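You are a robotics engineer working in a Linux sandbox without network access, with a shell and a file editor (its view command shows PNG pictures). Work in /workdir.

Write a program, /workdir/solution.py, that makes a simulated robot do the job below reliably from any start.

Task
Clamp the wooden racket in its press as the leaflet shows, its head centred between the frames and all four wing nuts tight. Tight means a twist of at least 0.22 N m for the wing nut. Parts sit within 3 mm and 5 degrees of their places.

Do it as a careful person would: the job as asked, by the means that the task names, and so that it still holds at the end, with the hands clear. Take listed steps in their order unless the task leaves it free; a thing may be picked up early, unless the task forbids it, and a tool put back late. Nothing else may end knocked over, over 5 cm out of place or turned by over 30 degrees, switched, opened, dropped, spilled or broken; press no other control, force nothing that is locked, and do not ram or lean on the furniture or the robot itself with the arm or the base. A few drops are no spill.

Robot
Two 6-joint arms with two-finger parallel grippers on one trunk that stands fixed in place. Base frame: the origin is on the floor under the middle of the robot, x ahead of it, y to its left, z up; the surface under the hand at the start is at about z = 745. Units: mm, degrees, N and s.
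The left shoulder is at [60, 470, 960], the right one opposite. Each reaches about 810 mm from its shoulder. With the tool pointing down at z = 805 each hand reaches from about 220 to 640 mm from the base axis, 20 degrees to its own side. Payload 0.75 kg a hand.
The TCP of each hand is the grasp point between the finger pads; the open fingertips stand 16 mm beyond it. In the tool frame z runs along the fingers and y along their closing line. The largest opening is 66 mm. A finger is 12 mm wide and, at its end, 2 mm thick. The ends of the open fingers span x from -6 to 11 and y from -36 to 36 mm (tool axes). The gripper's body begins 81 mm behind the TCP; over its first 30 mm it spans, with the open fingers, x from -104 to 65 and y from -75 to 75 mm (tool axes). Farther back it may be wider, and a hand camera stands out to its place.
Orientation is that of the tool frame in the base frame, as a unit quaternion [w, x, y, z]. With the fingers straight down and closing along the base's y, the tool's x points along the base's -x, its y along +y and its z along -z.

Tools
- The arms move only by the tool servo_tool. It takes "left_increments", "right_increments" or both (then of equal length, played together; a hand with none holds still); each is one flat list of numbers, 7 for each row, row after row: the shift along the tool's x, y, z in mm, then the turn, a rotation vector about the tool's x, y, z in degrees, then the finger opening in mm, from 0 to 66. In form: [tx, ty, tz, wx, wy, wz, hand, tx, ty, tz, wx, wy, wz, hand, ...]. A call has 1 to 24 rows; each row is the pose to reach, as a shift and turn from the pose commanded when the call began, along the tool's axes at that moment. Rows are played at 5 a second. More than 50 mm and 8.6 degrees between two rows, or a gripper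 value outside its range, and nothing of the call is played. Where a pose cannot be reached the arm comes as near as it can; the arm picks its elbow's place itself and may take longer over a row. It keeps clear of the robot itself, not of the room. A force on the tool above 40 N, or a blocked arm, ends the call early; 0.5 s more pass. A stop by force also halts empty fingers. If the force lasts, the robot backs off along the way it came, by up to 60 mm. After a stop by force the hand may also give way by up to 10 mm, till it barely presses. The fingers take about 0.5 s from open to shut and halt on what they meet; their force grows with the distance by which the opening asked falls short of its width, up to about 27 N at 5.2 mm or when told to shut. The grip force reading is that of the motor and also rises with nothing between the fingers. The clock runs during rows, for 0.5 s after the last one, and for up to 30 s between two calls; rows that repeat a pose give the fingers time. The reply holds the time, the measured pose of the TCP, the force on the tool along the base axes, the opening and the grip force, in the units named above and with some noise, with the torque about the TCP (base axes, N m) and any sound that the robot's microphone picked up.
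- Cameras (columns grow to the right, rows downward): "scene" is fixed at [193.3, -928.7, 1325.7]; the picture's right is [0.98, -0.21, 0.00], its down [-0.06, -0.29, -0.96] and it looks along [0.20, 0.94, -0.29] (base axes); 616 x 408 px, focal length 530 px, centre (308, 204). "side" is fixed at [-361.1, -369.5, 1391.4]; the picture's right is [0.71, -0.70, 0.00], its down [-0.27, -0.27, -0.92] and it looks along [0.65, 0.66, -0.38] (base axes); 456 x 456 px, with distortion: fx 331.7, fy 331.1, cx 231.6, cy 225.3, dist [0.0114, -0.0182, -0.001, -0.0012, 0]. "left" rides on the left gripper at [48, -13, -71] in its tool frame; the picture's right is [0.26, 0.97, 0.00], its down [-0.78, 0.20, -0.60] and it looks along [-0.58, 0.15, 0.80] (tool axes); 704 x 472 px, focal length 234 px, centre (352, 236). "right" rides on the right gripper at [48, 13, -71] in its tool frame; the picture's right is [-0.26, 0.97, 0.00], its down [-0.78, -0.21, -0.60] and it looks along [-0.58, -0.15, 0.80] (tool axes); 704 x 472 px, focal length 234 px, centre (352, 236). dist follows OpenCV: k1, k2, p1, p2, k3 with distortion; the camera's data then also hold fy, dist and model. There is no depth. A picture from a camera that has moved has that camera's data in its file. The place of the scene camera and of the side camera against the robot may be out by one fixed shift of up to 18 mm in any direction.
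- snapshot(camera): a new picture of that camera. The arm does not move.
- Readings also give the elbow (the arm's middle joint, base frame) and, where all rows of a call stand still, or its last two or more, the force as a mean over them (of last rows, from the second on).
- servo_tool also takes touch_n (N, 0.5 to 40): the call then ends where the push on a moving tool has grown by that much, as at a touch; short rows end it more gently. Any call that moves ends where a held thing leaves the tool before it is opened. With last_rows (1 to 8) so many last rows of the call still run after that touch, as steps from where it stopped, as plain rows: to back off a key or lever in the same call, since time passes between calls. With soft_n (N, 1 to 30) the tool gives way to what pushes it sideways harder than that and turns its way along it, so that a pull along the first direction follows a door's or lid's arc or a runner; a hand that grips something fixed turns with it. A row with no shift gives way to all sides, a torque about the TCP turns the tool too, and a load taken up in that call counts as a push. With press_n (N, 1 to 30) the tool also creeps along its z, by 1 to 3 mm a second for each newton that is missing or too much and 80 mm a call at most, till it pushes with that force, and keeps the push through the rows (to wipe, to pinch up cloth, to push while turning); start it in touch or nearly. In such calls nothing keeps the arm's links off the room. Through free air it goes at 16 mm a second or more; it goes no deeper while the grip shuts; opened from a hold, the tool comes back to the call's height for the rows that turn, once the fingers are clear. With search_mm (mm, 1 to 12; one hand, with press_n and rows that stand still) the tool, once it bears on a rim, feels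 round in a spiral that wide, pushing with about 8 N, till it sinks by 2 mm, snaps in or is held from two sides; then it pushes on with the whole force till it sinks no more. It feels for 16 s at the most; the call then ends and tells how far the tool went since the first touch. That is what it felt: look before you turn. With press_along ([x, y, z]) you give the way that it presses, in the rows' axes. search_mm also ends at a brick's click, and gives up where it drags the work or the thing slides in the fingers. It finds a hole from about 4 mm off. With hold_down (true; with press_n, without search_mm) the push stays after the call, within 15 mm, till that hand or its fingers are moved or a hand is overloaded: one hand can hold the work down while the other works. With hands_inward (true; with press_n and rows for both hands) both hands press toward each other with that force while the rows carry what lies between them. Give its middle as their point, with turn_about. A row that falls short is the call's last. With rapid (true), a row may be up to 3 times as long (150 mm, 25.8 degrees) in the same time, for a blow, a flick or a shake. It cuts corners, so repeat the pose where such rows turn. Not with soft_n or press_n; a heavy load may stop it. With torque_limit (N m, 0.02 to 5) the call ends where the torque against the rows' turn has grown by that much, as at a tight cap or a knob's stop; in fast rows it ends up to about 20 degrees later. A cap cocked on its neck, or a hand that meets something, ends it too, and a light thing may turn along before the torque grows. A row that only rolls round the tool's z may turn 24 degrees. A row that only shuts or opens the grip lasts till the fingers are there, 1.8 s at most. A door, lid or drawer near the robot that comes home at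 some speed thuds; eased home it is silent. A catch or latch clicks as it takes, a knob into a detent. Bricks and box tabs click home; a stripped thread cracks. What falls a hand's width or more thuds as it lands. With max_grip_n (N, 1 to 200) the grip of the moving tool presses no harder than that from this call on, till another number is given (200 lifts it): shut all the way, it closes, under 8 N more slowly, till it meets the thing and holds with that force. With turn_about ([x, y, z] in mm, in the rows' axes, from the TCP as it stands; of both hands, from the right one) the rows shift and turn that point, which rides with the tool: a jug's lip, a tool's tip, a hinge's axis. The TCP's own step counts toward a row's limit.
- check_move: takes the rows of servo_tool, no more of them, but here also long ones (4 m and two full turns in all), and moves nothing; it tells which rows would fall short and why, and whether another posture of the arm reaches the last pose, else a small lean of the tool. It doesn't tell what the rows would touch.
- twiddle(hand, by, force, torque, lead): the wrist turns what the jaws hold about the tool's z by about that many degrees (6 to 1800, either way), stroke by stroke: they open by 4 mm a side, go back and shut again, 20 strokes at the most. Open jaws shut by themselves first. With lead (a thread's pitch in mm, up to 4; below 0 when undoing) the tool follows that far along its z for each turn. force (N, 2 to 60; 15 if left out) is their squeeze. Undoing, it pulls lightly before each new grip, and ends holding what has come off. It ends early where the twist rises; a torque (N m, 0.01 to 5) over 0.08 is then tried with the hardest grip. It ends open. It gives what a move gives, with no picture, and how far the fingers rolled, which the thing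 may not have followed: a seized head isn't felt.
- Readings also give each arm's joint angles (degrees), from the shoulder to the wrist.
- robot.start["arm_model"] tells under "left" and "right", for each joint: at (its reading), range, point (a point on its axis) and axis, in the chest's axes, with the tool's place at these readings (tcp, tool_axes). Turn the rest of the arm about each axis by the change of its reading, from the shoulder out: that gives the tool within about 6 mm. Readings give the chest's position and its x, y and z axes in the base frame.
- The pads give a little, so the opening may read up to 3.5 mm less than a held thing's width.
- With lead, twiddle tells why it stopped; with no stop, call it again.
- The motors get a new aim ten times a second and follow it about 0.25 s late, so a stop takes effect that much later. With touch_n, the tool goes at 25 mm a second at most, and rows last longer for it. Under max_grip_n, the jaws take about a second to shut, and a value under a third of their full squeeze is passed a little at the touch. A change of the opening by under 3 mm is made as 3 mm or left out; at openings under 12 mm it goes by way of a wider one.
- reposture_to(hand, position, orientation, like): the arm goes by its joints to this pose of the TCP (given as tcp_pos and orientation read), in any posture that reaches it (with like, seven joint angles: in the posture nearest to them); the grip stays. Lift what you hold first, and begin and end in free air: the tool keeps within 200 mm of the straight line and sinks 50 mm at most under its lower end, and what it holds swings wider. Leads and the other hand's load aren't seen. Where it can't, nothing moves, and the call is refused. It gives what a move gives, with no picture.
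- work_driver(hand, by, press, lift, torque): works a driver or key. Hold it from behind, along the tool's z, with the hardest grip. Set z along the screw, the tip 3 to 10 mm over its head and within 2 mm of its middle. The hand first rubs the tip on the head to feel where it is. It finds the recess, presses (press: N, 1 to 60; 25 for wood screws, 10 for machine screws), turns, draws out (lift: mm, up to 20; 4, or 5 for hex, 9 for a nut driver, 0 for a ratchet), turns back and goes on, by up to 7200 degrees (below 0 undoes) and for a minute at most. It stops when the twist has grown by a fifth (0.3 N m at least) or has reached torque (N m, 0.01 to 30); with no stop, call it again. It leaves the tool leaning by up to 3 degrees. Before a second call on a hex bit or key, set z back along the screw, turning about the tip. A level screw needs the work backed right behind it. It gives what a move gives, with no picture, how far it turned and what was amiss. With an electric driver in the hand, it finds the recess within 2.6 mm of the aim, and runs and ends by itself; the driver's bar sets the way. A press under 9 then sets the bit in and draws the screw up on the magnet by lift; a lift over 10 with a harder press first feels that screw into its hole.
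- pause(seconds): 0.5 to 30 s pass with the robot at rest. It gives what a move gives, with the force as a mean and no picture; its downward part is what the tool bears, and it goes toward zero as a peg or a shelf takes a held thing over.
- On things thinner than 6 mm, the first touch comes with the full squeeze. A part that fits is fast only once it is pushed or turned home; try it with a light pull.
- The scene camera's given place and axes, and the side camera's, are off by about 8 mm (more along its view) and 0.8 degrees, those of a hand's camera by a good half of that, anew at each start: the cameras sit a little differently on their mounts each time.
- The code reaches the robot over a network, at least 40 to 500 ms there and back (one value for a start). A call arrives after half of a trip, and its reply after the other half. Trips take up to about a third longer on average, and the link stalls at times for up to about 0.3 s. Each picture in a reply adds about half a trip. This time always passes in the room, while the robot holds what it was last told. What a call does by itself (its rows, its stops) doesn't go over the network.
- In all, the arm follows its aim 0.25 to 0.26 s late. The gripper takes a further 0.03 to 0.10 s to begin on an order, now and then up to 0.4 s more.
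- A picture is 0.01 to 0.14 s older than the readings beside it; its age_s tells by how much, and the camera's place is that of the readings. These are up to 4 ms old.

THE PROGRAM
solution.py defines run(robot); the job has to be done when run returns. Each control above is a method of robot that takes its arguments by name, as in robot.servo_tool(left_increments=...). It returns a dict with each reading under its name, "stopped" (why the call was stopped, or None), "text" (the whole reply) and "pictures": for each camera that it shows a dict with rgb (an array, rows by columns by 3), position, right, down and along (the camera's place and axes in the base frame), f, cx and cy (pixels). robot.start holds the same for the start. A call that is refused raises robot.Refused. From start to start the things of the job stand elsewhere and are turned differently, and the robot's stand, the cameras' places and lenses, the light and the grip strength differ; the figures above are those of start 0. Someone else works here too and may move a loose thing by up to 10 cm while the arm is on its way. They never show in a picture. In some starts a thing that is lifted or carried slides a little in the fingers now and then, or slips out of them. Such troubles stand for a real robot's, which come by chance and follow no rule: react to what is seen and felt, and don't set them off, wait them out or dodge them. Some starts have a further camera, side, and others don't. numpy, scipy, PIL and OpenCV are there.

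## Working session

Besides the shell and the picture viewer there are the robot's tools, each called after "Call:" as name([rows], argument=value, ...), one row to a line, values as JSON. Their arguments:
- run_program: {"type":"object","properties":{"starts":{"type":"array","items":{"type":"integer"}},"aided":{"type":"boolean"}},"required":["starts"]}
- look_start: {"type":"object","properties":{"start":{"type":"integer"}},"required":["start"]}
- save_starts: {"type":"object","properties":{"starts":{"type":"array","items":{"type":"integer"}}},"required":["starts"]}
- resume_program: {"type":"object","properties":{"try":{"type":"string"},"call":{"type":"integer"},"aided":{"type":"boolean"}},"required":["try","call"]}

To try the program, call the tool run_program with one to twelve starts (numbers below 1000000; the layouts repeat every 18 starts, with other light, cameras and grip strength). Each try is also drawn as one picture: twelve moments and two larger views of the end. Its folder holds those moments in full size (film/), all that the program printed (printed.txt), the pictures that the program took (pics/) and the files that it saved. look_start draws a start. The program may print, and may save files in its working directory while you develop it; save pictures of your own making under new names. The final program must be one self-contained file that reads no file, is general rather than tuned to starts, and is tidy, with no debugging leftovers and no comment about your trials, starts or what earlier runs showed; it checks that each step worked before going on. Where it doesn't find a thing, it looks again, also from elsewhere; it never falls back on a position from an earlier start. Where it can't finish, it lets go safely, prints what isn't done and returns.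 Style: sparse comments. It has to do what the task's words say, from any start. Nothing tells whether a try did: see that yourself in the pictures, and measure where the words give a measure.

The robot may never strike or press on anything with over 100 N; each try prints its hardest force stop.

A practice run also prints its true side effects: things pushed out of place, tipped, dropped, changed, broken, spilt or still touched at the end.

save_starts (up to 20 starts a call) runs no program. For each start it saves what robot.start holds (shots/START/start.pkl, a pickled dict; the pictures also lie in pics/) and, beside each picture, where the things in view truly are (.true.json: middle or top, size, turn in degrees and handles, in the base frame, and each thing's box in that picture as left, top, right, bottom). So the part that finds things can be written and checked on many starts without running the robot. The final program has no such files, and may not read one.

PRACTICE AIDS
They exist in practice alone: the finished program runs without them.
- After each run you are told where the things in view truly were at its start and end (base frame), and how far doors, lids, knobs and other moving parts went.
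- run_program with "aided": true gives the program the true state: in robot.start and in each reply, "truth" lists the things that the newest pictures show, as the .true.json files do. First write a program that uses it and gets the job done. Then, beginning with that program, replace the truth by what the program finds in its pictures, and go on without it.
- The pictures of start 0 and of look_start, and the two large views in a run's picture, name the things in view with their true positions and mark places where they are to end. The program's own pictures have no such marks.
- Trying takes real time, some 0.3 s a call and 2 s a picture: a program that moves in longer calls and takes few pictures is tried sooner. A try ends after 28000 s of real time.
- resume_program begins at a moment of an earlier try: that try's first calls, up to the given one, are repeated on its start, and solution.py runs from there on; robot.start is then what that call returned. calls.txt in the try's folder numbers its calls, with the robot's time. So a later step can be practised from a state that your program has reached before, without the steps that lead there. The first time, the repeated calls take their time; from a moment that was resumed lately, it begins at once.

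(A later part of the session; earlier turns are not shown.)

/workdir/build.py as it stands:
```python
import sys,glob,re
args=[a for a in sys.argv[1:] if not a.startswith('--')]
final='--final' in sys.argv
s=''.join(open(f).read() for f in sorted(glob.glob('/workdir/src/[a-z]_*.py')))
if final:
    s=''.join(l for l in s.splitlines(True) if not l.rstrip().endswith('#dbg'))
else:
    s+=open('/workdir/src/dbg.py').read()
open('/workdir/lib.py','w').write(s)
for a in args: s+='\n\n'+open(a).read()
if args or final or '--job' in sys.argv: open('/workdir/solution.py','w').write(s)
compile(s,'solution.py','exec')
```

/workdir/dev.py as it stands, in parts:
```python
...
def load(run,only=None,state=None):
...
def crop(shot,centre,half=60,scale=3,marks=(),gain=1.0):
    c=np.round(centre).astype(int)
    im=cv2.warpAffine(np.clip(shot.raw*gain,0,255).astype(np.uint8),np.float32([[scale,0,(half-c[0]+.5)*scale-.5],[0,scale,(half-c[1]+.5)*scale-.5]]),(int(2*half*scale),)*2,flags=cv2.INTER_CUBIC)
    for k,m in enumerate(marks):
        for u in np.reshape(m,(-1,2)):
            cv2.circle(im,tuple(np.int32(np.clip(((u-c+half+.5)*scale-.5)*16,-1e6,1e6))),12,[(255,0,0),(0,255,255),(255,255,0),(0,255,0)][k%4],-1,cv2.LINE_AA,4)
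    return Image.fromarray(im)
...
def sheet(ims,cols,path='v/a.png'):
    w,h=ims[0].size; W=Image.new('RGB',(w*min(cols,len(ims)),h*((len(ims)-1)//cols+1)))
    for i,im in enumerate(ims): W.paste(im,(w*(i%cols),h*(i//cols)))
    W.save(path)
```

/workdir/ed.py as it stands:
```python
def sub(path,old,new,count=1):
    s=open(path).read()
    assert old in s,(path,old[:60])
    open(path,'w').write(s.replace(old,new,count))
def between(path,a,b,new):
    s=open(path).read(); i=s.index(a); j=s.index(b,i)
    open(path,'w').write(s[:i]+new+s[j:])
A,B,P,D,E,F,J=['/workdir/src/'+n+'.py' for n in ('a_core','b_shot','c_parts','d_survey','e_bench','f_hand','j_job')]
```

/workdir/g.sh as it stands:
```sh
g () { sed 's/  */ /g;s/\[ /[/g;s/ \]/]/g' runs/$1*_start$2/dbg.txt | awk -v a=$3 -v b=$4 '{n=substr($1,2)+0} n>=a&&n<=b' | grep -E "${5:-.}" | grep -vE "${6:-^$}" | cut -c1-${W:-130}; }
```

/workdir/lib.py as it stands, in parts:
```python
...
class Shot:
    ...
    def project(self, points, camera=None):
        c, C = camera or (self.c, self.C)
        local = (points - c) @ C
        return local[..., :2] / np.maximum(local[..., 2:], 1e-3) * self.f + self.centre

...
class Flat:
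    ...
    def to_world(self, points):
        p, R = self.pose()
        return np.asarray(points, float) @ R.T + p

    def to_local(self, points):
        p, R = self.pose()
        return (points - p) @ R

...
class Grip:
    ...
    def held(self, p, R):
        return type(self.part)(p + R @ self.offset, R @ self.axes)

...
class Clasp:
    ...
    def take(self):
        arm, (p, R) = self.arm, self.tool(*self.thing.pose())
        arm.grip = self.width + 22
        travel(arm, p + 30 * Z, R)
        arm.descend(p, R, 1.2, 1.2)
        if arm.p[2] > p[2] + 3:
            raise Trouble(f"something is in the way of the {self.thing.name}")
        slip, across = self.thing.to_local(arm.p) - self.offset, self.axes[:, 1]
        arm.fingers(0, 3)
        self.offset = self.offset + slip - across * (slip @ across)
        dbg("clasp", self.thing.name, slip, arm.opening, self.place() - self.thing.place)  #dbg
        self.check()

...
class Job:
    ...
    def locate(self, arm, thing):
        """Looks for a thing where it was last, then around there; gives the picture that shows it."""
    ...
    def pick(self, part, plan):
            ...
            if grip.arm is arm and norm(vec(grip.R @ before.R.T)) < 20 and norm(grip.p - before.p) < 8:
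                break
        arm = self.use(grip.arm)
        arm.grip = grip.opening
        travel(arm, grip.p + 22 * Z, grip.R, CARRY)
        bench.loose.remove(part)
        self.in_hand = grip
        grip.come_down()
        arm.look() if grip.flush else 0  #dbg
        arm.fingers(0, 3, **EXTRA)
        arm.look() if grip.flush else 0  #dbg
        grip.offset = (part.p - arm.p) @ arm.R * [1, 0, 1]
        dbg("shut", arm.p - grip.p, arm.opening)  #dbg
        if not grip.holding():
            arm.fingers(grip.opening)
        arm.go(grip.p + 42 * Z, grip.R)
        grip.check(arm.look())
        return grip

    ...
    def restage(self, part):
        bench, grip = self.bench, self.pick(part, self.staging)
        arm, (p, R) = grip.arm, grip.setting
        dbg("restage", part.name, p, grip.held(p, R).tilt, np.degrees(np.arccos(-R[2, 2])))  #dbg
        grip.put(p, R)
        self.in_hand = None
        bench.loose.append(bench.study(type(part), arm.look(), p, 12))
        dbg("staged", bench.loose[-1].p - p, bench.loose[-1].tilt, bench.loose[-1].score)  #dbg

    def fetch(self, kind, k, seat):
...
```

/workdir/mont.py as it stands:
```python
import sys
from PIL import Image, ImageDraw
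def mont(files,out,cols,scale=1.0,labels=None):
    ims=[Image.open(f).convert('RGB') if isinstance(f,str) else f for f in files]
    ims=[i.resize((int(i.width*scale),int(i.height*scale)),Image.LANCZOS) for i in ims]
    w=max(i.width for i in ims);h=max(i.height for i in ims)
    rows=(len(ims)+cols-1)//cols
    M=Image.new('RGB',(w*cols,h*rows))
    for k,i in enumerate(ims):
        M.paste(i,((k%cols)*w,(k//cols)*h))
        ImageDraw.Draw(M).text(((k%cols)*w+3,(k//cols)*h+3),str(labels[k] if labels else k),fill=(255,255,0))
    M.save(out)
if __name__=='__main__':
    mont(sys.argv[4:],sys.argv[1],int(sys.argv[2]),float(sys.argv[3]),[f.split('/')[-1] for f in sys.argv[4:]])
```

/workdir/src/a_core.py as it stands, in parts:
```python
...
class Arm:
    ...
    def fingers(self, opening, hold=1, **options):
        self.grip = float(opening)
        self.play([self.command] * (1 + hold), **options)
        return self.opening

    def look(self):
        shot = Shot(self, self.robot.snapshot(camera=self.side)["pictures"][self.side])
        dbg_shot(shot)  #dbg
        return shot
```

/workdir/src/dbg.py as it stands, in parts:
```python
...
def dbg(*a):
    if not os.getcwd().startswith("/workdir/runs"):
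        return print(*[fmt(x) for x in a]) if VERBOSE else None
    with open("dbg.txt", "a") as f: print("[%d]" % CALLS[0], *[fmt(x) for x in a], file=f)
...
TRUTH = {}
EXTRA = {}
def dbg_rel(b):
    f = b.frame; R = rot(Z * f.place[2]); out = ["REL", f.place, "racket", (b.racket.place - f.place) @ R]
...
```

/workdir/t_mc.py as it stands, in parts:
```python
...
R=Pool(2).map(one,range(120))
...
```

```bash
cd /workdir && cat src/b_shot.py
```

```text
class Shot:
    """A picture from a hand camera, with the camera's true pose."""

    def __init__(self, arm, picture):
        self.arm, self.opening = arm, arm.opening
        self.rgb = cv2.GaussianBlur(picture["rgb"].astype(np.float32), (0, 0), 0.7)
        self.size = np.array(self.rgb.shape[1::-1])
        self.f, self.centre = picture["f"], np.array([picture["cx"], picture["cy"]]) - 0.5
        self.told = (np.array(picture["position"], float),
                     np.array([picture["right"], picture["down"], picture["along"]], float).T)
        if len(arm.mounts) < 12:
            arm.mounts.append(np.c_[arm.told[1].T @ (self.told[0] - arm.told[0]), arm.told[1].T @ self.told[1]])
        self.links, self.loads = arm.chain.links(arm.q)[:2], arm.chain.loads(arm.q)
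        self.update()
        if arm.cast is None:
            arm.cast = self.table_colour()
        self.rgb /= arm.cast

    def update(self):
        self.c, self.C = self.camera(self.arm.errors)
        self.clear = self.beside_fingers()

    def camera(self, errors):
        c, C = self.told
        c, C = c + C @ errors[12:15], C @ rot(errors[15:18])
        for axis, point, angle in list(zip(*self.links, errors[:6] + errors[6:12] * self.loads))[::-1]:
            turn = rot(axis * angle)
            c, C = point + turn @ (c - point), turn @ C
        turn, pivot = rot(errors[21:24]), self.links[1][1]
        return pivot + turn @ (c - pivot) + errors[18:21], turn @ C

    def mount(self, errors=None):
        """The camera's pose in the tool frame."""
        errors = self.arm.errors if errors is None else errors
        nominal = np.mean(self.arm.mounts, 0)
        return nominal[:, 0] + nominal[:, 1:] @ errors[12:15], nominal[:, 1:] @ rot(errors[15:18])

    def tool(self):
        c, C = self.mount()
        R = self.C @ C.T
        return self.c - R @ c, R

    def project(self, points, camera=None):
        c, C = camera or (self.c, self.C)
        local = (points - c) @ C
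        return local[..., :2] / np.maximum(local[..., 2:], 1e-3) * self.f + self.centre

    def ground(self, pixels, z):
        rays = np.concatenate([(pixels - self.centre) / self.f, np.ones_like(pixels[..., :1])], -1) @ self.C.T
        return self.c + rays * ((z - self.c[2]) / np.minimum(rays[..., 2:], -1e-3))

    def sample(self, image, pixels):
        uv = np.clip(pixels, -9, 4000).astype(np.float32).reshape(len(pixels), -1, 2)
        return cv2.remap(image, uv, None, cv2.INTER_LINEAR).reshape(pixels.shape[:-1] + image.shape[2:])

    def sees(self, pixels):
        return self.sample(self.clear, pixels) > 0.99

    def beside_fingers(self):
        mask = np.ones(self.rgb.shape[:2], np.float32)
        for side in (1, -1):
            corners = np.array([[-21, 5.5, -38], [-1.4, 0, TIP], [8.3, 0, TIP], [8.3, 2, TIP], [13, 12, -7]])
            uv = self.project((corners + [0, self.opening / 2, 0]) * [1, side, 1], self.mount())
            rim = uv[0] + (uv[0] - uv[1]) * 3
            outline = [rim, *uv, uv[-1] + [side * 900, -60], [uv[-1][0] + side * 900, rim[1]]]
            cv2.fillPoly(mask, [np.int32(outline)], 0)
        return cv2.erode(mask, np.ones((5, 5) if self.arm.errors.any() else (25, 25)))

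    def table_colour(self):
        pixels = np.mgrid[:self.size[0]:4, :self.size[1]:4].reshape(2, -1).T.astype(float)
        at = self.ground(pixels, TABLE)
        near = (norm(flat(at - self.c)) < 400) & (at[:, 0] > 250) & self.sees(pixels)
        colours = self.sample(self.rgb, pixels[near])
        colour = np.median(colours[colours[:, 2] > np.percentile(colours[:, 2], 55)], 0)
        return colour / 175

    def edges(self, outline, reach, kind, camera=None):
        """Where the picture shows each point of an outline (points, tangents, outward normals)."""
        points, tangents, normals = outline
        uv = self.project(points, camera)
        across = unit((self.project(points + tangents, camera) - uv) @ [[0, -1], [1, 0]])
        across *= np.sign(((self.project(points + normals, camera) - uv) * across).sum(1))[:, None]
        steps = np.arange(-reach - 4, reach + 4.1, 0.5)
        profile = self.sample(self.rgb, uv[:, None] + across[:, None] * steps[:, None])
        signal, plausible = kind(profile, profile[:, 2:-14] + 4, profile[:, 14:-2] + 4)
        slope = gaussian_filter1d(signal, 1.4, axis=1, order=1)[:, 8:-8] * 2
        each = np.arange(len(uv))
        best = np.clip((slope * plausible).argmax(1), 1, slope.shape[1] - 2)
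        a, b, c = (slope[each, best + k] for k in (-1, 0, 1))
        found = uv + across * (steps[8 + best] + 0.25 * (a - c) / np.minimum(a - 2 * b + c, -1e-6))[:, None]
        shown = self.sees(found) if camera is None else True
        shown &= ((found > 5) & (found < self.size - 6)).all(1)
        good = shown & plausible[each, best] & (b > 5) & (b >= np.maximum(a, c))
        return found, across, good, shown


def redness(rgb):
    return np.log(rgb[..., 0] / rgb[..., 1])


def warmth(rgb):
    return np.log(rgb[..., 0] / rgb[..., 2])


def wood_edge(profile, inside, outside):
    return profile[..., 2], (warmth(inside) > warmth(outside) + 0.15) & (redness(inside) > 0.1)


def felt_edge(profile, inside, outside):
    return profile[..., 0], (redness(inside) < -0.15) & (warmth(outside) > 0.1)


def rim_edge(profile, inside, outside):
    return profile[..., 2] - 1.15 * profile[..., 1], (np.abs(redness(inside) - 0.23) < 0.2) & (warmth(inside) > 0.25)


def dark_edge(profile, inside, outside):
    return profile[..., 0], inside.max(-1) < 0.5 * outside.max(-1)


def segment(a, b, normal, count):
    a, b = np.array(a, float), np.array(b, float)
    points = a + np.linspace(0, 1, count)[:, None] * (b - a)
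    return np.stack([points, np.tile(unit(b - a), (count, 1)), np.tile(normal, (count, 1))])


def box(a, b, z):
    """Points along a rectangle."""
    corners = np.array([[a, b, z], [-a, b, z], [-a, -b, z], [a, -b, z]])
    return np.concatenate([np.linspace(p, q, int(norm(p - q) / 4) + 2) for p, q in zip(corners, np.roll(corners, 1, 0))])


def finger_outline(opening, eye):
    lines = []
    for side in (1, -1):
        def on(*point):
            return (np.array(point) + [0, opening / 2, 0]) * [1, side, 1]
        lines.append(segment(on(-2.43, 0.27, 13.1), on(-14.12, 3.57, -18.9), [-1, -side / 2, 0], 24))
        lines.append(segment(on(8.92, 3.21, 13.1), on(12.15, 10.32, -2.9), [1, side / 2, 0], 16))
        if opening / 2 - eye[1] * side > 15:
            lines.append(segment(on(0.5, 0, TIP), on(6.5, 0, TIP), [0, -side, 1], 8))
    return np.concatenate(lines, 1)


def placed(outline, p, R):
    turned = outline @ R.T
    turned[0] += p
    return turned


class Flat:
    """A flat thing of known outline; `place` is its x, y and yaw."""
    turns = np.arange(-44, 45, 4.0)
    least_share = 0.5

    def __init__(self, place=None, z=TABLE):
        self.place, self.z = place, z

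    def pose(self, place=None):
        x, y, yaw = self.place if place is None else place
        return np.array([x, y, self.z]), rot(Z * yaw)

    def to_world(self, points):
        p, R = self.pose()
        return np.asarray(points, float) @ R.T + p

    def to_local(self, points):
        p, R = self.pose()
        return (points - p) @ R

    def match(self, shot, reach):
        """Edge points that this thing shows in a picture, and the share of those expected."""
        outline = self.outline(self.to_local(shot.c))
        found, across, good, shown = shot.edges(placed(outline, *self.pose()), reach, self.edge)
        return (outline[0][good], found[good], across[good]), good.sum() / max(shown.sum(), 1)

    def misfit(self, shot, match, place=None, camera=None):
        p, R = self.pose(place)
        points, found, across = match
        return ((shot.project(points @ R.T + p, camera) - found) * across).sum(1) + self.halo

    def track(self, shots, reaches=(10, 5, 3), spread=(8, 8, 3)):
        """Refines the place from pictures; tells whether they bear it out."""
        start = self.place.copy()
        for reach in reaches:
            matches = [self.match(shot, reach) for shot in shots]
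            if sum(len(m[0]) for m, _ in matches) < 25:
                self.place = start
                return False

            def residuals(place):
                return np.concatenate([self.misfit(s, m, place) for s, (m, _) in zip(shots, matches)])
            self.place, doubt = refine(residuals, self.place, spread, max(0.5, reach / 5), 3, start)
        share = np.mean(np.abs(residuals(self.place)) < 1.2) * np.mean([share for _, share in matches])
        dbg("track", type(self).__name__, self.place, self.place - start, share, doubt)  #dbg
        if share < self.least_share:
            self.place = start
        return share >= self.least_share

    def confirmed(self, shot):
        return True

    def unmoved(self, shot):
        """Whether its landmark shows where it should, and not beside that."""
        shares = []
        for points in self.LANDMARK:
            uv = shot.project(self.to_world(points))
            seen = shot.sees(uv)
            shares.append((self.marked(shot.sample(shot.rgb, uv) + 4) & seen).sum() / max(seen.sum(), 1))
        dbg("unmoved", self.name, np.array(shares))  #dbg
        return shares[0] > 0.7 and max(shares[1:]) < 0.3

    def candidates(self, shots, yaws):
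        """Likely places, best first, from matching the thing's plan against a map of the table."""
        cell, corner = 4.0, np.array([0.0, -620.0])
        grid = np.dstack([*(np.mgrid[:260, :410] * cell + corner[:, None, None]), np.full((260, 410), self.z + 9)])
        evidence, weight = np.zeros((2, 260, 410), np.float32)
        for shot in shots:
            uv = shot.project(grid)
            seen = shot.sees(uv) * (300 / norm(grid - shot.c)) ** 6
            evidence += seen * np.where(self.coloured(shot.sample(shot.rgb, uv) + 4), 1, -1)
            weight += seen
        evidence = evidence / (weight + 1e-3)
        plan = np.dstack([*(np.mgrid[-45:46, -45:46] * cell), np.zeros((91, 91))])
        scores = []
        for yaw in yaws:
            inside = self.covers(plan @ rot(Z * yaw)).astype(np.uint8)
            around = cv2.dilate(inside, np.ones((9, 9))) - inside
            template = np.float32(inside / inside.sum() - 0.7 * around / around.sum())
            scores.append(cv2.filter2D(evidence, -1, template, borderType=cv2.BORDER_CONSTANT) / 1.7)
        scores, found = np.array(scores), []
        while len(found) < 3 and scores.max() > 0.3:
            k, i, j = np.unravel_index(scores.argmax(), scores.shape)
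            found.append(np.array([*grid[i, j, :2], yaws[k]]))
            dbg("candidate", type(self).__name__, found[-1], scores.max())  #dbg
            scores[:, norm(grid - grid[i, j]) < 170] = 0
        return found


class Board(Flat):
    name = "fittings board"
    HALF = np.array([95.0, 112.5])
    FELT = np.array([89.4, 107.0])
    TOP = 9.0
    RAIL = 17.0
    edge = staticmethod(felt_edge)
    halo = -0.1

    def outline(self, eye):
        a, b = self.FELT
        sides = [segment([s * a, 4 - b, self.TOP], [s * a, b - 4, self.TOP], X * s, 50) for s in (1, -1)]
        ends = [segment([4 - a, s * b, self.TOP], [a - 4, s * b, self.TOP], Y * s, 42) for s in (1, -1)]
        return np.concatenate(sides + ends, 1)

    def covers(self, points):
        return (np.abs(points[..., :2]) < self.FELT).all(-1)

    def level(self, point):
        x, y = np.abs(point[:2])
        return self.RAIL if x < 5.5 and y < 101 else self.TOP if x < self.HALF[0] and y < self.HALF[1] else None

    def skyline(self):
        return np.concatenate([box(x, self.HALF[1], self.TOP) for x in (95, 70, 45, 20)]
                              + [box(*self.HALF, 4), box(5, 100, self.RAIL), box(2, 100, self.RAIL)])

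    @staticmethod
    def coloured(rgb):
        return (redness(rgb) < -0.2) & (rgb[..., 1] > 1.08 * rgb[..., 2])


class Frame(Flat):
    """The studded frame. Its y axis points to the wide end."""
    name = "studded frame"
    STUDS = np.array([[98.0, 118, 0], [-98, 118, 0], [77, -118, 0], [-77, -118, 0]])
    THICK = 10.0
    STUD_TOP = 46.0
    covered = False
    edge = staticmethod(wood_edge)
    halo = -0.1

    @staticmethod
    def middle(y):
        return 87.5 + y * 21 / 236

    def sides(self):
        mid = self.middle
        yield [-110, 133], [110, 133], Y
        yield [-89, -133], [89, -133], -Y
        yield [-78, 103], [78, 103], -Y
        yield [-60, -103], [60, -103], Y
        for s in (1, -1):
            yield [s * 113, 106], [s * 113, 130], X * s
            yield [s * 92, -106], [s * 92, -130], X * s
            for out in (1, -1):
                yield [s * (mid(-99) + 15.06 * out), -99], [s * (mid(99) + 15.06 * out), 99], unit([s, -0.089, 0]) * out

    def outline(self, eye):
        sides = [((eye[:2] - a) @ normal[:2] / eye[2], a, b, normal) for a, b, normal in self.sides()]
        if self.covered:
            sides = sorted((side for side in sides if side[3][:2] @ side[1] > 0), key=lambda side: -side[0])
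            sides = sides[:1] + [side for side in sides[1:] if side[0] > 0.2]
        lines = []
        for facing, a, b, normal in sides:
            z = 0.75 if facing > 0 else self.THICK - 0.75
            lines.append(segment([*a, z], [*b, z], normal, int(norm(np.subtract(a, b)) / 4) + 2))
        return np.concatenate(lines, 1)

    def covers(self, points):
        x, y = np.abs(points[..., 0]), points[..., 1]
        return (np.abs(y) < 133) & (x < self.middle(y) + 15) & ((np.abs(y) > 103) | (x > self.middle(y) - 15))

    def level(self, point):
        return self.THICK if self.covers(point) else None

    def rails(self):
        return np.concatenate([np.linspace([*a, self.THICK], [*b, self.THICK], 40) for a, b, _ in self.sides()])

    def skyline(self):
        return np.concatenate([self.rails()] + [self.STUDS + Z * z for z in range(16, 47, 5)])

    @staticmethod
    def coloured(rgb):
        return (redness(rgb) > 0.17) & (warmth(rgb) > 0.25)

    def barred(self, shot):
        """Whether wood runs across the frame's opening."""
        grid = np.dstack([*np.meshgrid(np.linspace(-45, 45, 10), np.linspace(-36, 36, 25)), np.full((25, 10), 20.0)])
        uv = shot.project(self.to_world(grid))
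        seen = shot.sees(uv)
        wood = self.coloured(shot.sample(shot.rgb, uv) + 4) & seen
        return (wood.sum(1) / np.maximum(seen.sum(1), 4)).max() > 0.7

    def confirmed(self, shot):
        return self.barred(shot) == self.covered


class TopFrame(Frame):
    name = "top frame"
    BAR = np.array([98.0, 12.5, 28.0])
    turns = np.arange(-180, 180, 4.0)
    LANDMARK = [np.linspace([a, -28, 10], [b, -28, 10], 10) for a, b in ((74, 96), (38, 56), (106, 124))]
    marked = staticmethod(Frame.coloured)

    def level(self, point):
        return self.BAR[2] if (np.abs(point[:2]) < self.BAR[:2]).all() else super().level(point)

    def skyline(self):
        return np.concatenate([self.rails(), box(*self.BAR), box(*self.BAR - 9 * Z)])

    def confirmed(self, shot):
        return self.barred(shot)

    def hides(self, points, eye):
        points, eye = self.to_local(points), self.to_local(eye)
        rays = (eye - points) / (eye - points)[:, 2:]
        return np.any([self.covers(points + rays * (z - points[:, 2:]) + margin)
                       for z in (0, self.THICK) for margin in circle(1.5, 0, 6)], 0)


class Racket(Flat):
    """Its origin is the middle of the head's underside, its y axis points away from the handle."""
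    name = "racket"
    TUBE = np.array([3.83, 5.35])
    edge = staticmethod(rim_edge)
    halo = 0.0
    least_share = 0.36
    cover = None
    LANDMARK = [np.linspace([0, a, 13], [0, b, 13], 10) for a, b in ((-350, -366), (-312, -330), (-390, -408))]

    @staticmethod
    def radius(a):
        """From the head's middle to the middle of its rim, at an angle from the tip."""
        oval = 1 / np.hypot(np.sin(a) / 96.87, np.cos(a) / 124.84)
        return (oval + np.sin(2 * a) ** 2 * (3.33 + 2.42 * np.cos(a) + 1.75 * np.cos(2 * a))
                + 0.53 * np.sin(a) ** 2 * np.cos(a))

    def rim(self, a):
        return np.c_[self.radius(a) * np.sin(a), self.radius(a) * np.cos(a), np.full(len(a), self.TUBE[1])]

    def pose(self, place=None):
        """Lying on the table, it is tipped by its thick handle."""
        p, R = super().pose(place)
        return (p + 0.9 * Z, R @ rot(-0.72 * X)) if self.z == TABLE else (p, R)

    def outline(self, eye):
        a = np.radians(np.arange(-154, 154.1, 0.7) if self.cover else np.arange(-146, 147, 2.5))
        rim = self.rim(a)
        tangents = unit(self.rim(a + 0.01) - self.rim(a - 0.01))
        lines = []
        for side in (1, -1):
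            normals = side * unit(np.cross(tangents, rim - eye))
            stretched = normals * self.TUBE[[0, 0, 1]]
            lines.append(np.stack([rim + unit(stretched) * self.TUBE[[0, 0, 1]], tangents, normals]))
        lines = np.concatenate(lines, 1)
        return lines[:, ~self.cover.hides(self.to_world(lines[0]), self.to_world(eye))] if self.cover else lines

    def match(self, shot, reach):
        """Seen from beyond its tip, the handle adds to the rim."""
        rim, share = super().match(shot, reach)
        if abs(self.to_local(shot.c)[0]) > 60 or self.z == TABLE:
            return rim, share
        handle = np.concatenate([segment([s * 13.5, -410, 5.35], [s * 13.5, -520, 5.35], X * s, 10) for s in (1, -1)], 1)
        found, across, good, _ = shot.edges(placed(handle, *self.pose()), reach + 2, dark_edge)
        good &= np.roll(good, 10)
        return [np.concatenate([a, b[good]]) for a, b in zip(rim, (handle[0], found, across))], share

    def covers(self, points):
        return np.abs(norm(points[..., :2]) - self.radius(np.arctan2(points[..., 0], points[..., 1]))) < 4.5

    def level(self, point):
        return 6.0 if norm(point[:2]) < self.radius(np.arctan2(point[0], point[1])) else None

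    def skyline(self):
        return np.concatenate([self.rim(np.radians(np.arange(0, 360, 2))) + 5 * Z, box(3, 110, 9) - 235 * Y,
                               box(15, 90, 8) - 450 * Y, box(8, 90, 20) - 450 * Y])

    @staticmethod
    def coloured(rgb):
        return (np.abs(redness(rgb) - 0.27) < 0.16) & (warmth(rgb) > 0.4)

    @staticmethod
    def marked(rgb):
        """The red cone between shaft and handle."""
        return redness(rgb) > 0.6


def together(things, shots, reaches=(7, 4, 3, 3)):
    """Places things that lie on one another, letting each camera be a little off; tells whether all of them show."""
    eyes, count = [shot.c for shot in shots], len(things)
    x = start = np.concatenate([thing.place for thing in things] + [np.zeros(3)] * len(shots))
    sigma = [6, 6, 2] * count + [1.5] * 3 * len(shots)

    def misfits(x):
        x = x.reshape(-1, 3)
        return [np.concatenate([thing.misfit(shot, match, place, (eye + shift, shot.C))
                                for shot, (match, _), eye, shift in zip(shots, row, eyes, x[count:])])
                for thing, row, place in zip(things, matches, x)]
    for reach in reaches:
        matches = [[thing.match(shot, reach) for shot in shots] for thing in things]
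        x, doubt = refine(lambda x: np.concatenate(misfits(x)), x, sigma, max(0.5, reach / 5), 3, start)
        for thing, place in zip(things, x.reshape(-1, 3)):
            thing.place = place
        for shot, eye, shift in zip(shots, eyes, x.reshape(-1, 3)[count:]):
            shot.c = eye + shift
    shares = [(np.abs(r) < 1.2).sum() / max(len(r), 40) * np.mean([share for _, share in row])
              for r, row in zip(misfits(x), matches)]
    dbg("together", np.array(shares), x[3 * count:], [len(r) for r in misfits(x)])  #dbg
    return min(shares) > 0.25


def calibrate(arm, views, finger_shots, reaches=(8, 4, 3)):
    """Finds the arm's errors from (shot, thing) views and its own fingers."""
    things = list(dict.fromkeys(thing for _, thing in views))
    sigma = np.r_[0.01, 1, 1, 3, 3, 4, [0.12] * 6, [4] * 3, [0.5] * 3, 0.01, 0.01, 3, 0.6, 0.6, 0.01,
                  [30, 30, 10] * len(things)]
    for reach in reaches:
        for shot in [shot for shot, _ in views] + finger_shots:
            shot.update()
        matches = [thing.match(shot, reach)[0] for shot, thing in views]
        tips = []
        for shot in finger_shots:
            outline = finger_outline(shot.opening, shot.mount()[0])
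            found, across, good, _ = shot.edges(outline, reach, dark_edge, shot.mount())
            tips.append((shot, outline[0][good], found[good], across[good]))

        def misfits(x):
            places = dict(zip(things, x[24:].reshape(-1, 3)))
            return ([thing.misfit(shot, match, places[thing], shot.camera(x))
                     for (shot, thing), match in zip(views, matches)]
                    + [((shot.project(points, shot.mount(x)) - found) * across).sum(1)
                       for shot, points, found, across in tips])
        start = np.concatenate([np.zeros(24)] + [thing.place for thing in things])
        x, _ = refine(lambda x: np.concatenate(misfits(x)), np.r_[arm.errors, start[24:]], sigma,
                      max(0.5, reach / 5), 3, start)
        arm.correct(x[:24])
        for thing, place in zip(things, x[24:].reshape(-1, 3)):
            thing.place = place
    for shot in [shot for shot, _ in views] + finger_shots:
        shot.update()
    return [int((np.abs(r) < 0.8).sum()) / max(len(r), 30) for r in misfits(x)]
```

```bash
cd /workdir && ls runs | tail -20; . ./g.sh; W=260 g 034 17 0 9999 'scan|restage|staged|TROUBLE|close|TRIAL' | tail -42; cat test_a.py
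```

```text
032_start3
032_start5
032_start7
032_start9
033_start10
033_start11
033_start17
033_start2
033_start5
033_start6
034_start10
034_start13
034_start17
034_start2
034_start5
034_start9
035_start17
035_start2
035_start5
035_start9
[51] scan spa[334 -209 759]/0:0.80 spa[524 -155 750]/0:0.79 spa[524 -114 750]/0:0.79 was[388 -225 764]/0:0.68 was[387 -169 764]/0:0.68 was[386 -55 764]/0:0.65 was[387 -112 764]/0:0.65 win[446 -168 764]/0:0.48 spa[329 -136 759]/0:0.67 win[436 -129 761]/90:0.46 
[54] close wing nut [434.26 -75.67 761.] [-0.84 -1.44 0.] 90.00 0.45 grip right -86.00 -30
[65] TROUBLE test_nuts the wing nut is not in the fingers
[77] scan spa[334 -209 759]/0:0.79 spa[524 -114 750]/0:0.78 spa[524 -155 750]/0:0.77 was[388 -225 764]/0:0.69 win[437 -131 761]/90:0.53 was[387 -169 764]/0:0.68 was[386 -112 764]/0:0.67 spa[329 -137 759]/0:0.68 win[445 -168 764]/0:0.49 win[446 -224 764]/0:0.47
[80] close wing nut [409.65 -10.42 750.92] [0.01 -1.34 0.] 115.00 0.72 grip right -90.00 -36
[90] restage wing nut [320. 15. 758.22] [43.63 -41.21 85.62]
[99] staged [0.81 -5.84 -3.22] 0.00 0.66
[104] close wing nut [436.83 -131.46 761.] [0.19 -0.46 0.] 90.00 0.64 grip right 14.00 -8
[112] restage wing nut [320. 60. 758.32] [37.61 -44.63 73.82]
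[123] staged [0.82 -7.36 -3.32] 0.00 0.68
[134] scan win[321 53 755]/0:0.68 spa[524 -155 750]/0:0.80 spa[524 -114 750]/0:0.80 spa[334 -209 759]/0:0.77 win[319 12 752]/90:0.55 was[387 -169 764]/0:0.69 was[388 -225 764]/0:0.67 was[387 -112 764]/0:0.66 win[445 -168 764]/0:0.48 win[446 -224 764]/0:0.47 sp
[137] close washer [387.9 -224.2 763.5] [-0.1 1.01 0.] 0.00 0.79 grip right 90.00 0
[160] scan win[321 53 755]/0:0.68 spa[524 -114 750]/0:0.80 spa[334 -209 759]/0:0.80 spa[524 -155 750]/0:0.79 was[336 -80 756]/0:0.76 win[319 12 752]/90:0.56 was[388 -169 764]/0:0.68 was[387 -112 764]/0:0.66 spa[329 -136 759]/0:0.67 win[445 -168 764]/0:0.48 win
[163] close washer [336.3 -80.15 755.5] [0.4 -0.07 0.] 0.00 0.81 grip right 60.00 0
[171] restage washer [386.48 -56.19 764.7] [0. 0. 68.18]
[179] staged [-0.47 -0.42 -1.2] 0.00 0.58
[183] close washer [387.53 -167.87 763.5] [-0.1 0.86 0.] 0.00 0.80 grip right 90.00 0
[206] scan win[321 53 755]/0:0.68 spa[524 -114 750]/0:0.82 spa[524 -155 750]/0:0.81 spa[334 -209 759]/0:0.79 win[319 12 752]/90:0.55 was[387 -112 764]/0:0.66 spa[328 -136 759]/0:0.69 win[445 -168 764]/0:0.48 win[446 -224 764]/0:0.47
def test_nuts(job):
    for _ in range(8):
        lying=[p for p in job.find(Nut) if p.tilt>10]
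        if not lying: return
        part=next(filter(job.staging,lying))
        job.restage(part)
def drop_washer(job,where):
    b=job.bench
    part=[p for p in job.find(Washer) if p.p[2]>762][-1]
    grip=job.pick(part,job.standing)
    cloud=b.obstacles(TABLE+10)
    c=[b.board.to_world([x,y,0]) for x in where for y in range(-80,81,20)]
    for p in sorted(c,key=lambda p:-min(norm(flat(cloud-p)).min(),45)+0.01*p[1]):
        p[2]=b.support(p)+1.5+7
        R=stance(b,grip,p,grip.lean,outward(grip.arm,p))
        if R is not None: break
    grip.put(p,R)
    job.in_hand=None; job.stocked=None
def get_washer(job):
    for _ in range(4):
        low=[p for p in job.find(Washer) if p.p[2]<762]
        if not low: return
        job.restage(low[0])
def clear_rail(job):
    pass
def spots(self,part,left,right,old=Bench.spots):
    if isinstance(part,Washer):
        others=[o.p for o in self.loose if o is not part]+[np.zeros(3)]
        return [p for p in [self.board.to_world([0,y,Board.RAIL]) for y in range(84,-85,-14)] if norm(flat(p-others)).min()>36]
    return old(self,part,left,right)
Bench.spots=spots
Job.plan=lambda s:[("s",s.survey),("n",test_nuts,s),("d",drop_washer,s,(-50,-40)),("g",get_washer,s),("d",drop_washer,s,(130,140)),("g",get_washer,s)]
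```

```bash
cd /workdir && cat dev.py | head -70; ls runs/034_start17 runs/034_start17/pics | head -80
```

```text
from lib import *
import lib,glob,json
from PIL import Image
from vis0 import truth
from mont import mont
class Fake:
    def __init__(s,st): s.start=st
def load(run,only=None,state=None):
    run=glob.glob(f'/workdir/runs/{run}'+('' if run.endswith('/') else '*'))[0]
    state=state or max(glob.glob(run+'/state_*.pkl'),key=lambda f:int(f.split('_')[-1][:-4]))
    job=restore(None,state); shots={}
    files=sorted([f for f in glob.glob(run+'/pics/*.png') if not f.split('/')[-1].startswith('000') and ('left' in f or 'right' in f)],key=lambda f:int(f.split('/')[-1].split('_')[0]))
    job.log=pickle.load(open(run+'/log.pkl','rb')); E=[e for e in job.log if e['kind']=='shot']
    for e,f in zip(E,files[len(files)-len(E):]):
        if only and e['n'] not in only: continue
        arm=getattr(job,e['side']); s=Shot.__new__(Shot); s.__dict__.update(e['d']); s.arm=arm
        s.raw=np.array(Image.open(f).convert('RGB'))
        s.rgb=cv2.GaussianBlur(s.raw.astype(np.float32),(0,0),0.7)/arm.cast; s.update(); shots[e['n']]=s
    return job,shots
def crop(shot,centre,half=60,scale=3,marks=(),gain=1.0):
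    c=np.round(centre).astype(int)
    im=cv2.warpAffine(np.clip(shot.raw*gain,0,255).astype(np.uint8),np.float32([[scale,0,(half-c[0]+.5)*scale-.5],[0,scale,(half-c[1]+.5)*scale-.5]]),(int(2*half*scale),)*2,flags=cv2.INTER_CUBIC)
    for k,m in enumerate(marks):
        for u in np.reshape(m,(-1,2)):
            cv2.circle(im,tuple(np.int32(np.clip(((u-c+half+.5)*scale-.5)*16,-1e6,1e6))),12,[(255,0,0),(0,255,255),(255,255,0),(0,255,0)][k%4],-1,cv2.LINE_AA,4)
    return Image.fromarray(im)
def ortho(shots,x0,x1,y0,y1,z,px=1.0,gain=1.0):
    g=np.dstack([*np.meshgrid(np.arange(x0,x1,1/px),np.arange(y0,y1,1/px),indexing='ij'),np.zeros((len(np.arange(x0,x1,1/px)),len(np.arange(y0,y1,1/px))))+z])
    out=np.zeros(g.shape);best=np.zeros(g.shape[:2])
    for s in shots:
        uv=s.project(g);w=s.sees(uv)/norm(g-s.c);m=w>best;out[m]=s.sample(s.rgb,uv)[m];best=np.maximum(best,w)
    return np.clip(out*gain,0,255).astype(np.uint8)
import re
def states(run): return sorted((int(f.split('_')[-1][:-4]),f) for f in glob.glob(f'/workdir/runs/{run}/state_*.pkl'))
def state_after(run,n): return restore(None,next((f for k,f in states(run) if k>=n),states(run)[-1][1]))
def state_before(run,n): return restore(None,[f for k,f in states(run) if k<n][-1])
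def calls(run,pat): return sorted({int(m) for m in re.findall(r'\[(\d+)\] '+pat,open(f'/workdir/runs/{run}/dbg.txt').read())})
def sheet(ims,cols,path='v/a.png'):
    w,h=ims[0].size; W=Image.new('RGB',(w*min(cols,len(ims)),h*((len(ims)-1)//cols+1)))
    for i,im in enumerate(ims): W.paste(im,(w*(i%cols),h*(i//cols)))
    W.save(path)
runs/034_start17:
calls.txt
dbg.txt
film
film.png
log.pkl
pics
printed.txt
solution.py
state_123.pkl
state_150.pkl
state_179.pkl
state_196.pkl
state_206.pkl
state_42.pkl

runs/034_start17/pics:
000_left.json
000_left.png
000_right.json
000_right.png
000_scene.json
000_scene.png
000_side.json
000_side.png
004_right.json
004_right.png
006_right.json
006_right.png
009_right.json
009_right.png
011_right.json
011_right.png
014_right.json
014_right.png
016_right.json
016_right.png
019_right.json
019_right.png
023_left.json
023_left.png
026_left.json
026_left.png
028_left.json
028_left.png
031_left.json
031_left.png
033_left.json
033_left.png
036_left.json
036_left.png
038_left.json
038_left.png
041_left.json
041_left.png
043_left.json
043_left.png
046_left.json
046_left.png
048_left.json
048_left.png
051_left.json
051_left.png
053_right.json
053_right.png
056_right.json
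056_right.png
058_right.json
058_right.png
061_right.json
061_right.png
065_right.json
065_right.png
069_right.json
069_right.png
083_right.json
083_right.png
089_right.json
089_right.png
091_right.json
```

```bash
cd /workdir && python3 build.py && python3 -c "
from dev import *
job,shots=load('034_start17')
print(sorted(shots))
ims=[]
for n in [n for n in sorted(shots) if 45<=n<=80 or 170<=n<=181][:12]:
    s=shots[n]; ims.append(crop(s,s.project(np.array([395,-55,764.])),70,2.2))
    print(n,end=' ')
sheet(ims,4)
"
```

```text
[3, 5, 7, 9, 11, 13, 15, 18, 20, 22, 24, 26, 28, 30, 32, 34, 36, 38, 40, 42, 44, 46, 48, 51, 54, 65, 70, 72, 74, 77, 80, 90, 99, 104, 112, 123, 127, 129, 131, 134, 137, 143, 153, 155, 157, 160, 163, 171, 179, 183, 189, 199, 201, 203, 206]
46 48 51 54 65 70 72 74 77 80 171 179 
```

View /workdir/v/a.png

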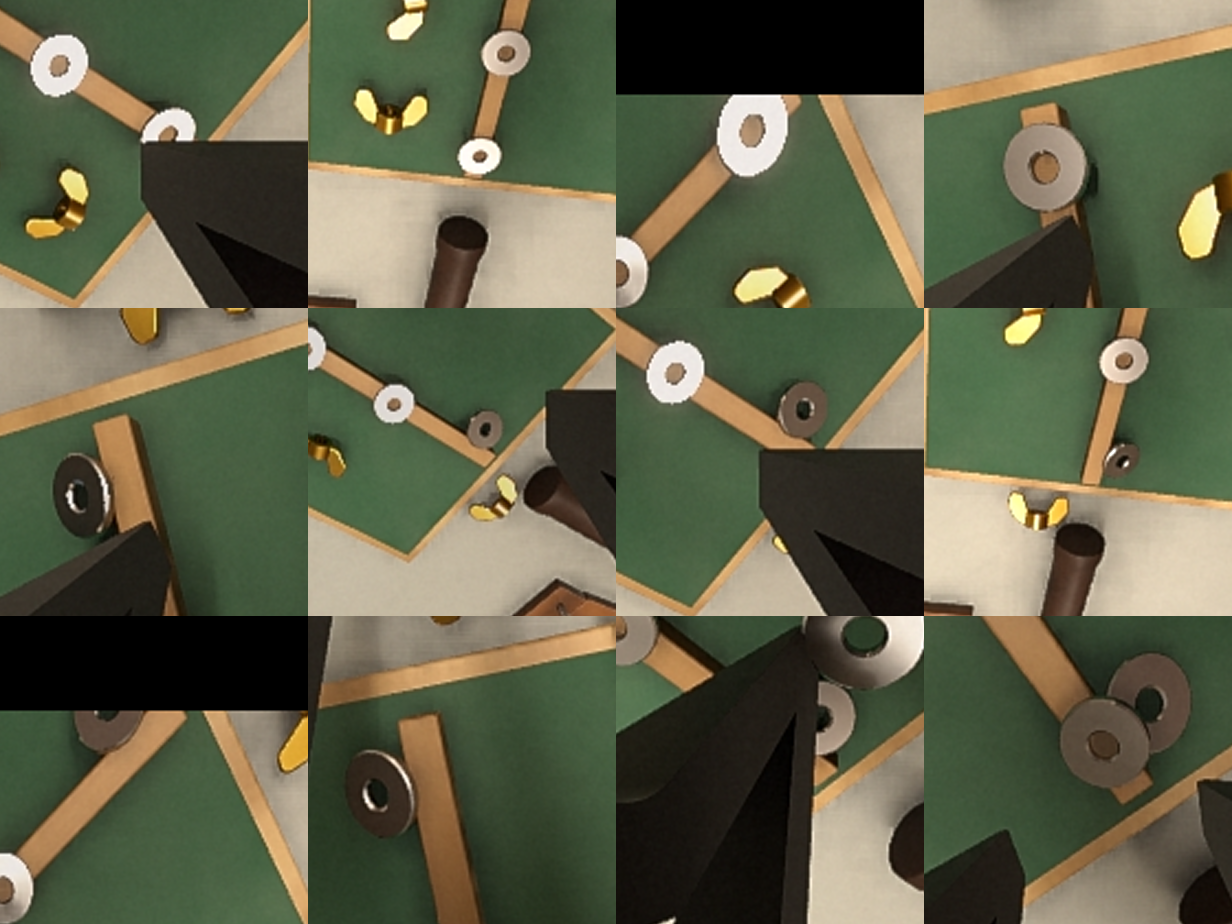

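```bash
cd /workdir && python3 - <<'E'
from ed import *
sub(J,"""        arm.look() if grip.flush else 0  #dbg
        arm.fingers(0, 3, **EXTRA)
        arm.look() if grip.flush else 0  #dbg
""","""        arm.fingers(0, 3)
""")
sub(J,"""        dbg("restage", part.name, p, grip.held(p, R).tilt, np.degrees(np.arccos(-R[2, 2])))  #dbg
""","""        dbg("restage", part.name, p, grip.held(p, R).tilt, np.degrees(np.arccos(-R[2, 2])))  #dbg
        if isinstance(part, Washer) and grip.flush:
            spot = bench.board.to_local(p)
            self.locate(arm, bench.board)
            p, self.stocked = bench.board.to_world(spot), None
""")
sub('/workdir/src/dbg.py',"EXTRA = {}\n","")
E
python3 build.py --job && timeout 500 python3 t_mc.py 2>&1 | tail -5
```

```text
turned 38 maxtime 8.101019859313965
```

```bash
cd /workdir && cat t_mc.py
```

```text
from dev import *
import sys,time
lib.VERBOSE=False; lib.dbg=lambda *a:None
def one(seed):
    rng=np.random.default_rng(seed)
    job=restore(None,states('032_start%d'%[0,1,2,3,5,7,9,10,12,13,16,17][seed%12])[0][1]); b=job.bench
    b.racket.place=b.frame.place+[-150,320,0]
    b.loose=[]
    for y in (84,28,-28,-84):
        if rng.random()<0.5: b.loose.append(Nut(b.board.to_world([58,y,19]),rot(Z*b.board.place[2])))
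        else:
            for _ in range(50):
                a=rng.uniform(0,360); n=Nut(b.board.to_world([58,y,16]+heading(a)*rng.uniform(12,25)),rot(Z*(a+90+rng.normal()*25))@rot(X*rng.choice([90,90,115]))); n.p[2]=754+n.depth()
                if all(cKDTree(n.points()).query(o.points())[0].min()>4 for o in b.loose) : break
            b.loose.append(n)
    bad=[]; turned=0; t=time.time()
    left=job.left
    def plan(part): return next(grips(b,left,part,[0]),None) if part.tilt<10 else None
    while b.loose:
        parts=sorted(b.loose,key=lambda part: norm(part.p-left.shoulder)+100*(part.tilt>10))
        p=next(filter(plan,parts),None) or next(filter(job.standing,parts),None)
        if not p:
            p=next(filter(job.turning,parts),None); turned+=1
        if not p:
            bad=[(np.round(q.p[:2]).tolist(),np.round(b.board.to_local(q.p)[:2]).tolist(),round(bearing(q.R[:,2]))) for q in parts]; break
        b.loose.remove(p)
    return seed,turned,bad,time.time()-t
from multiprocessing import Pool
R=Pool(2).map(one,range(120))
print('turned',sum(r[1]>0 for r in R),'maxtime',max(r[3] for r in R))
for r in R:
    if r[2]: print(r[0]%12,r[2])
```

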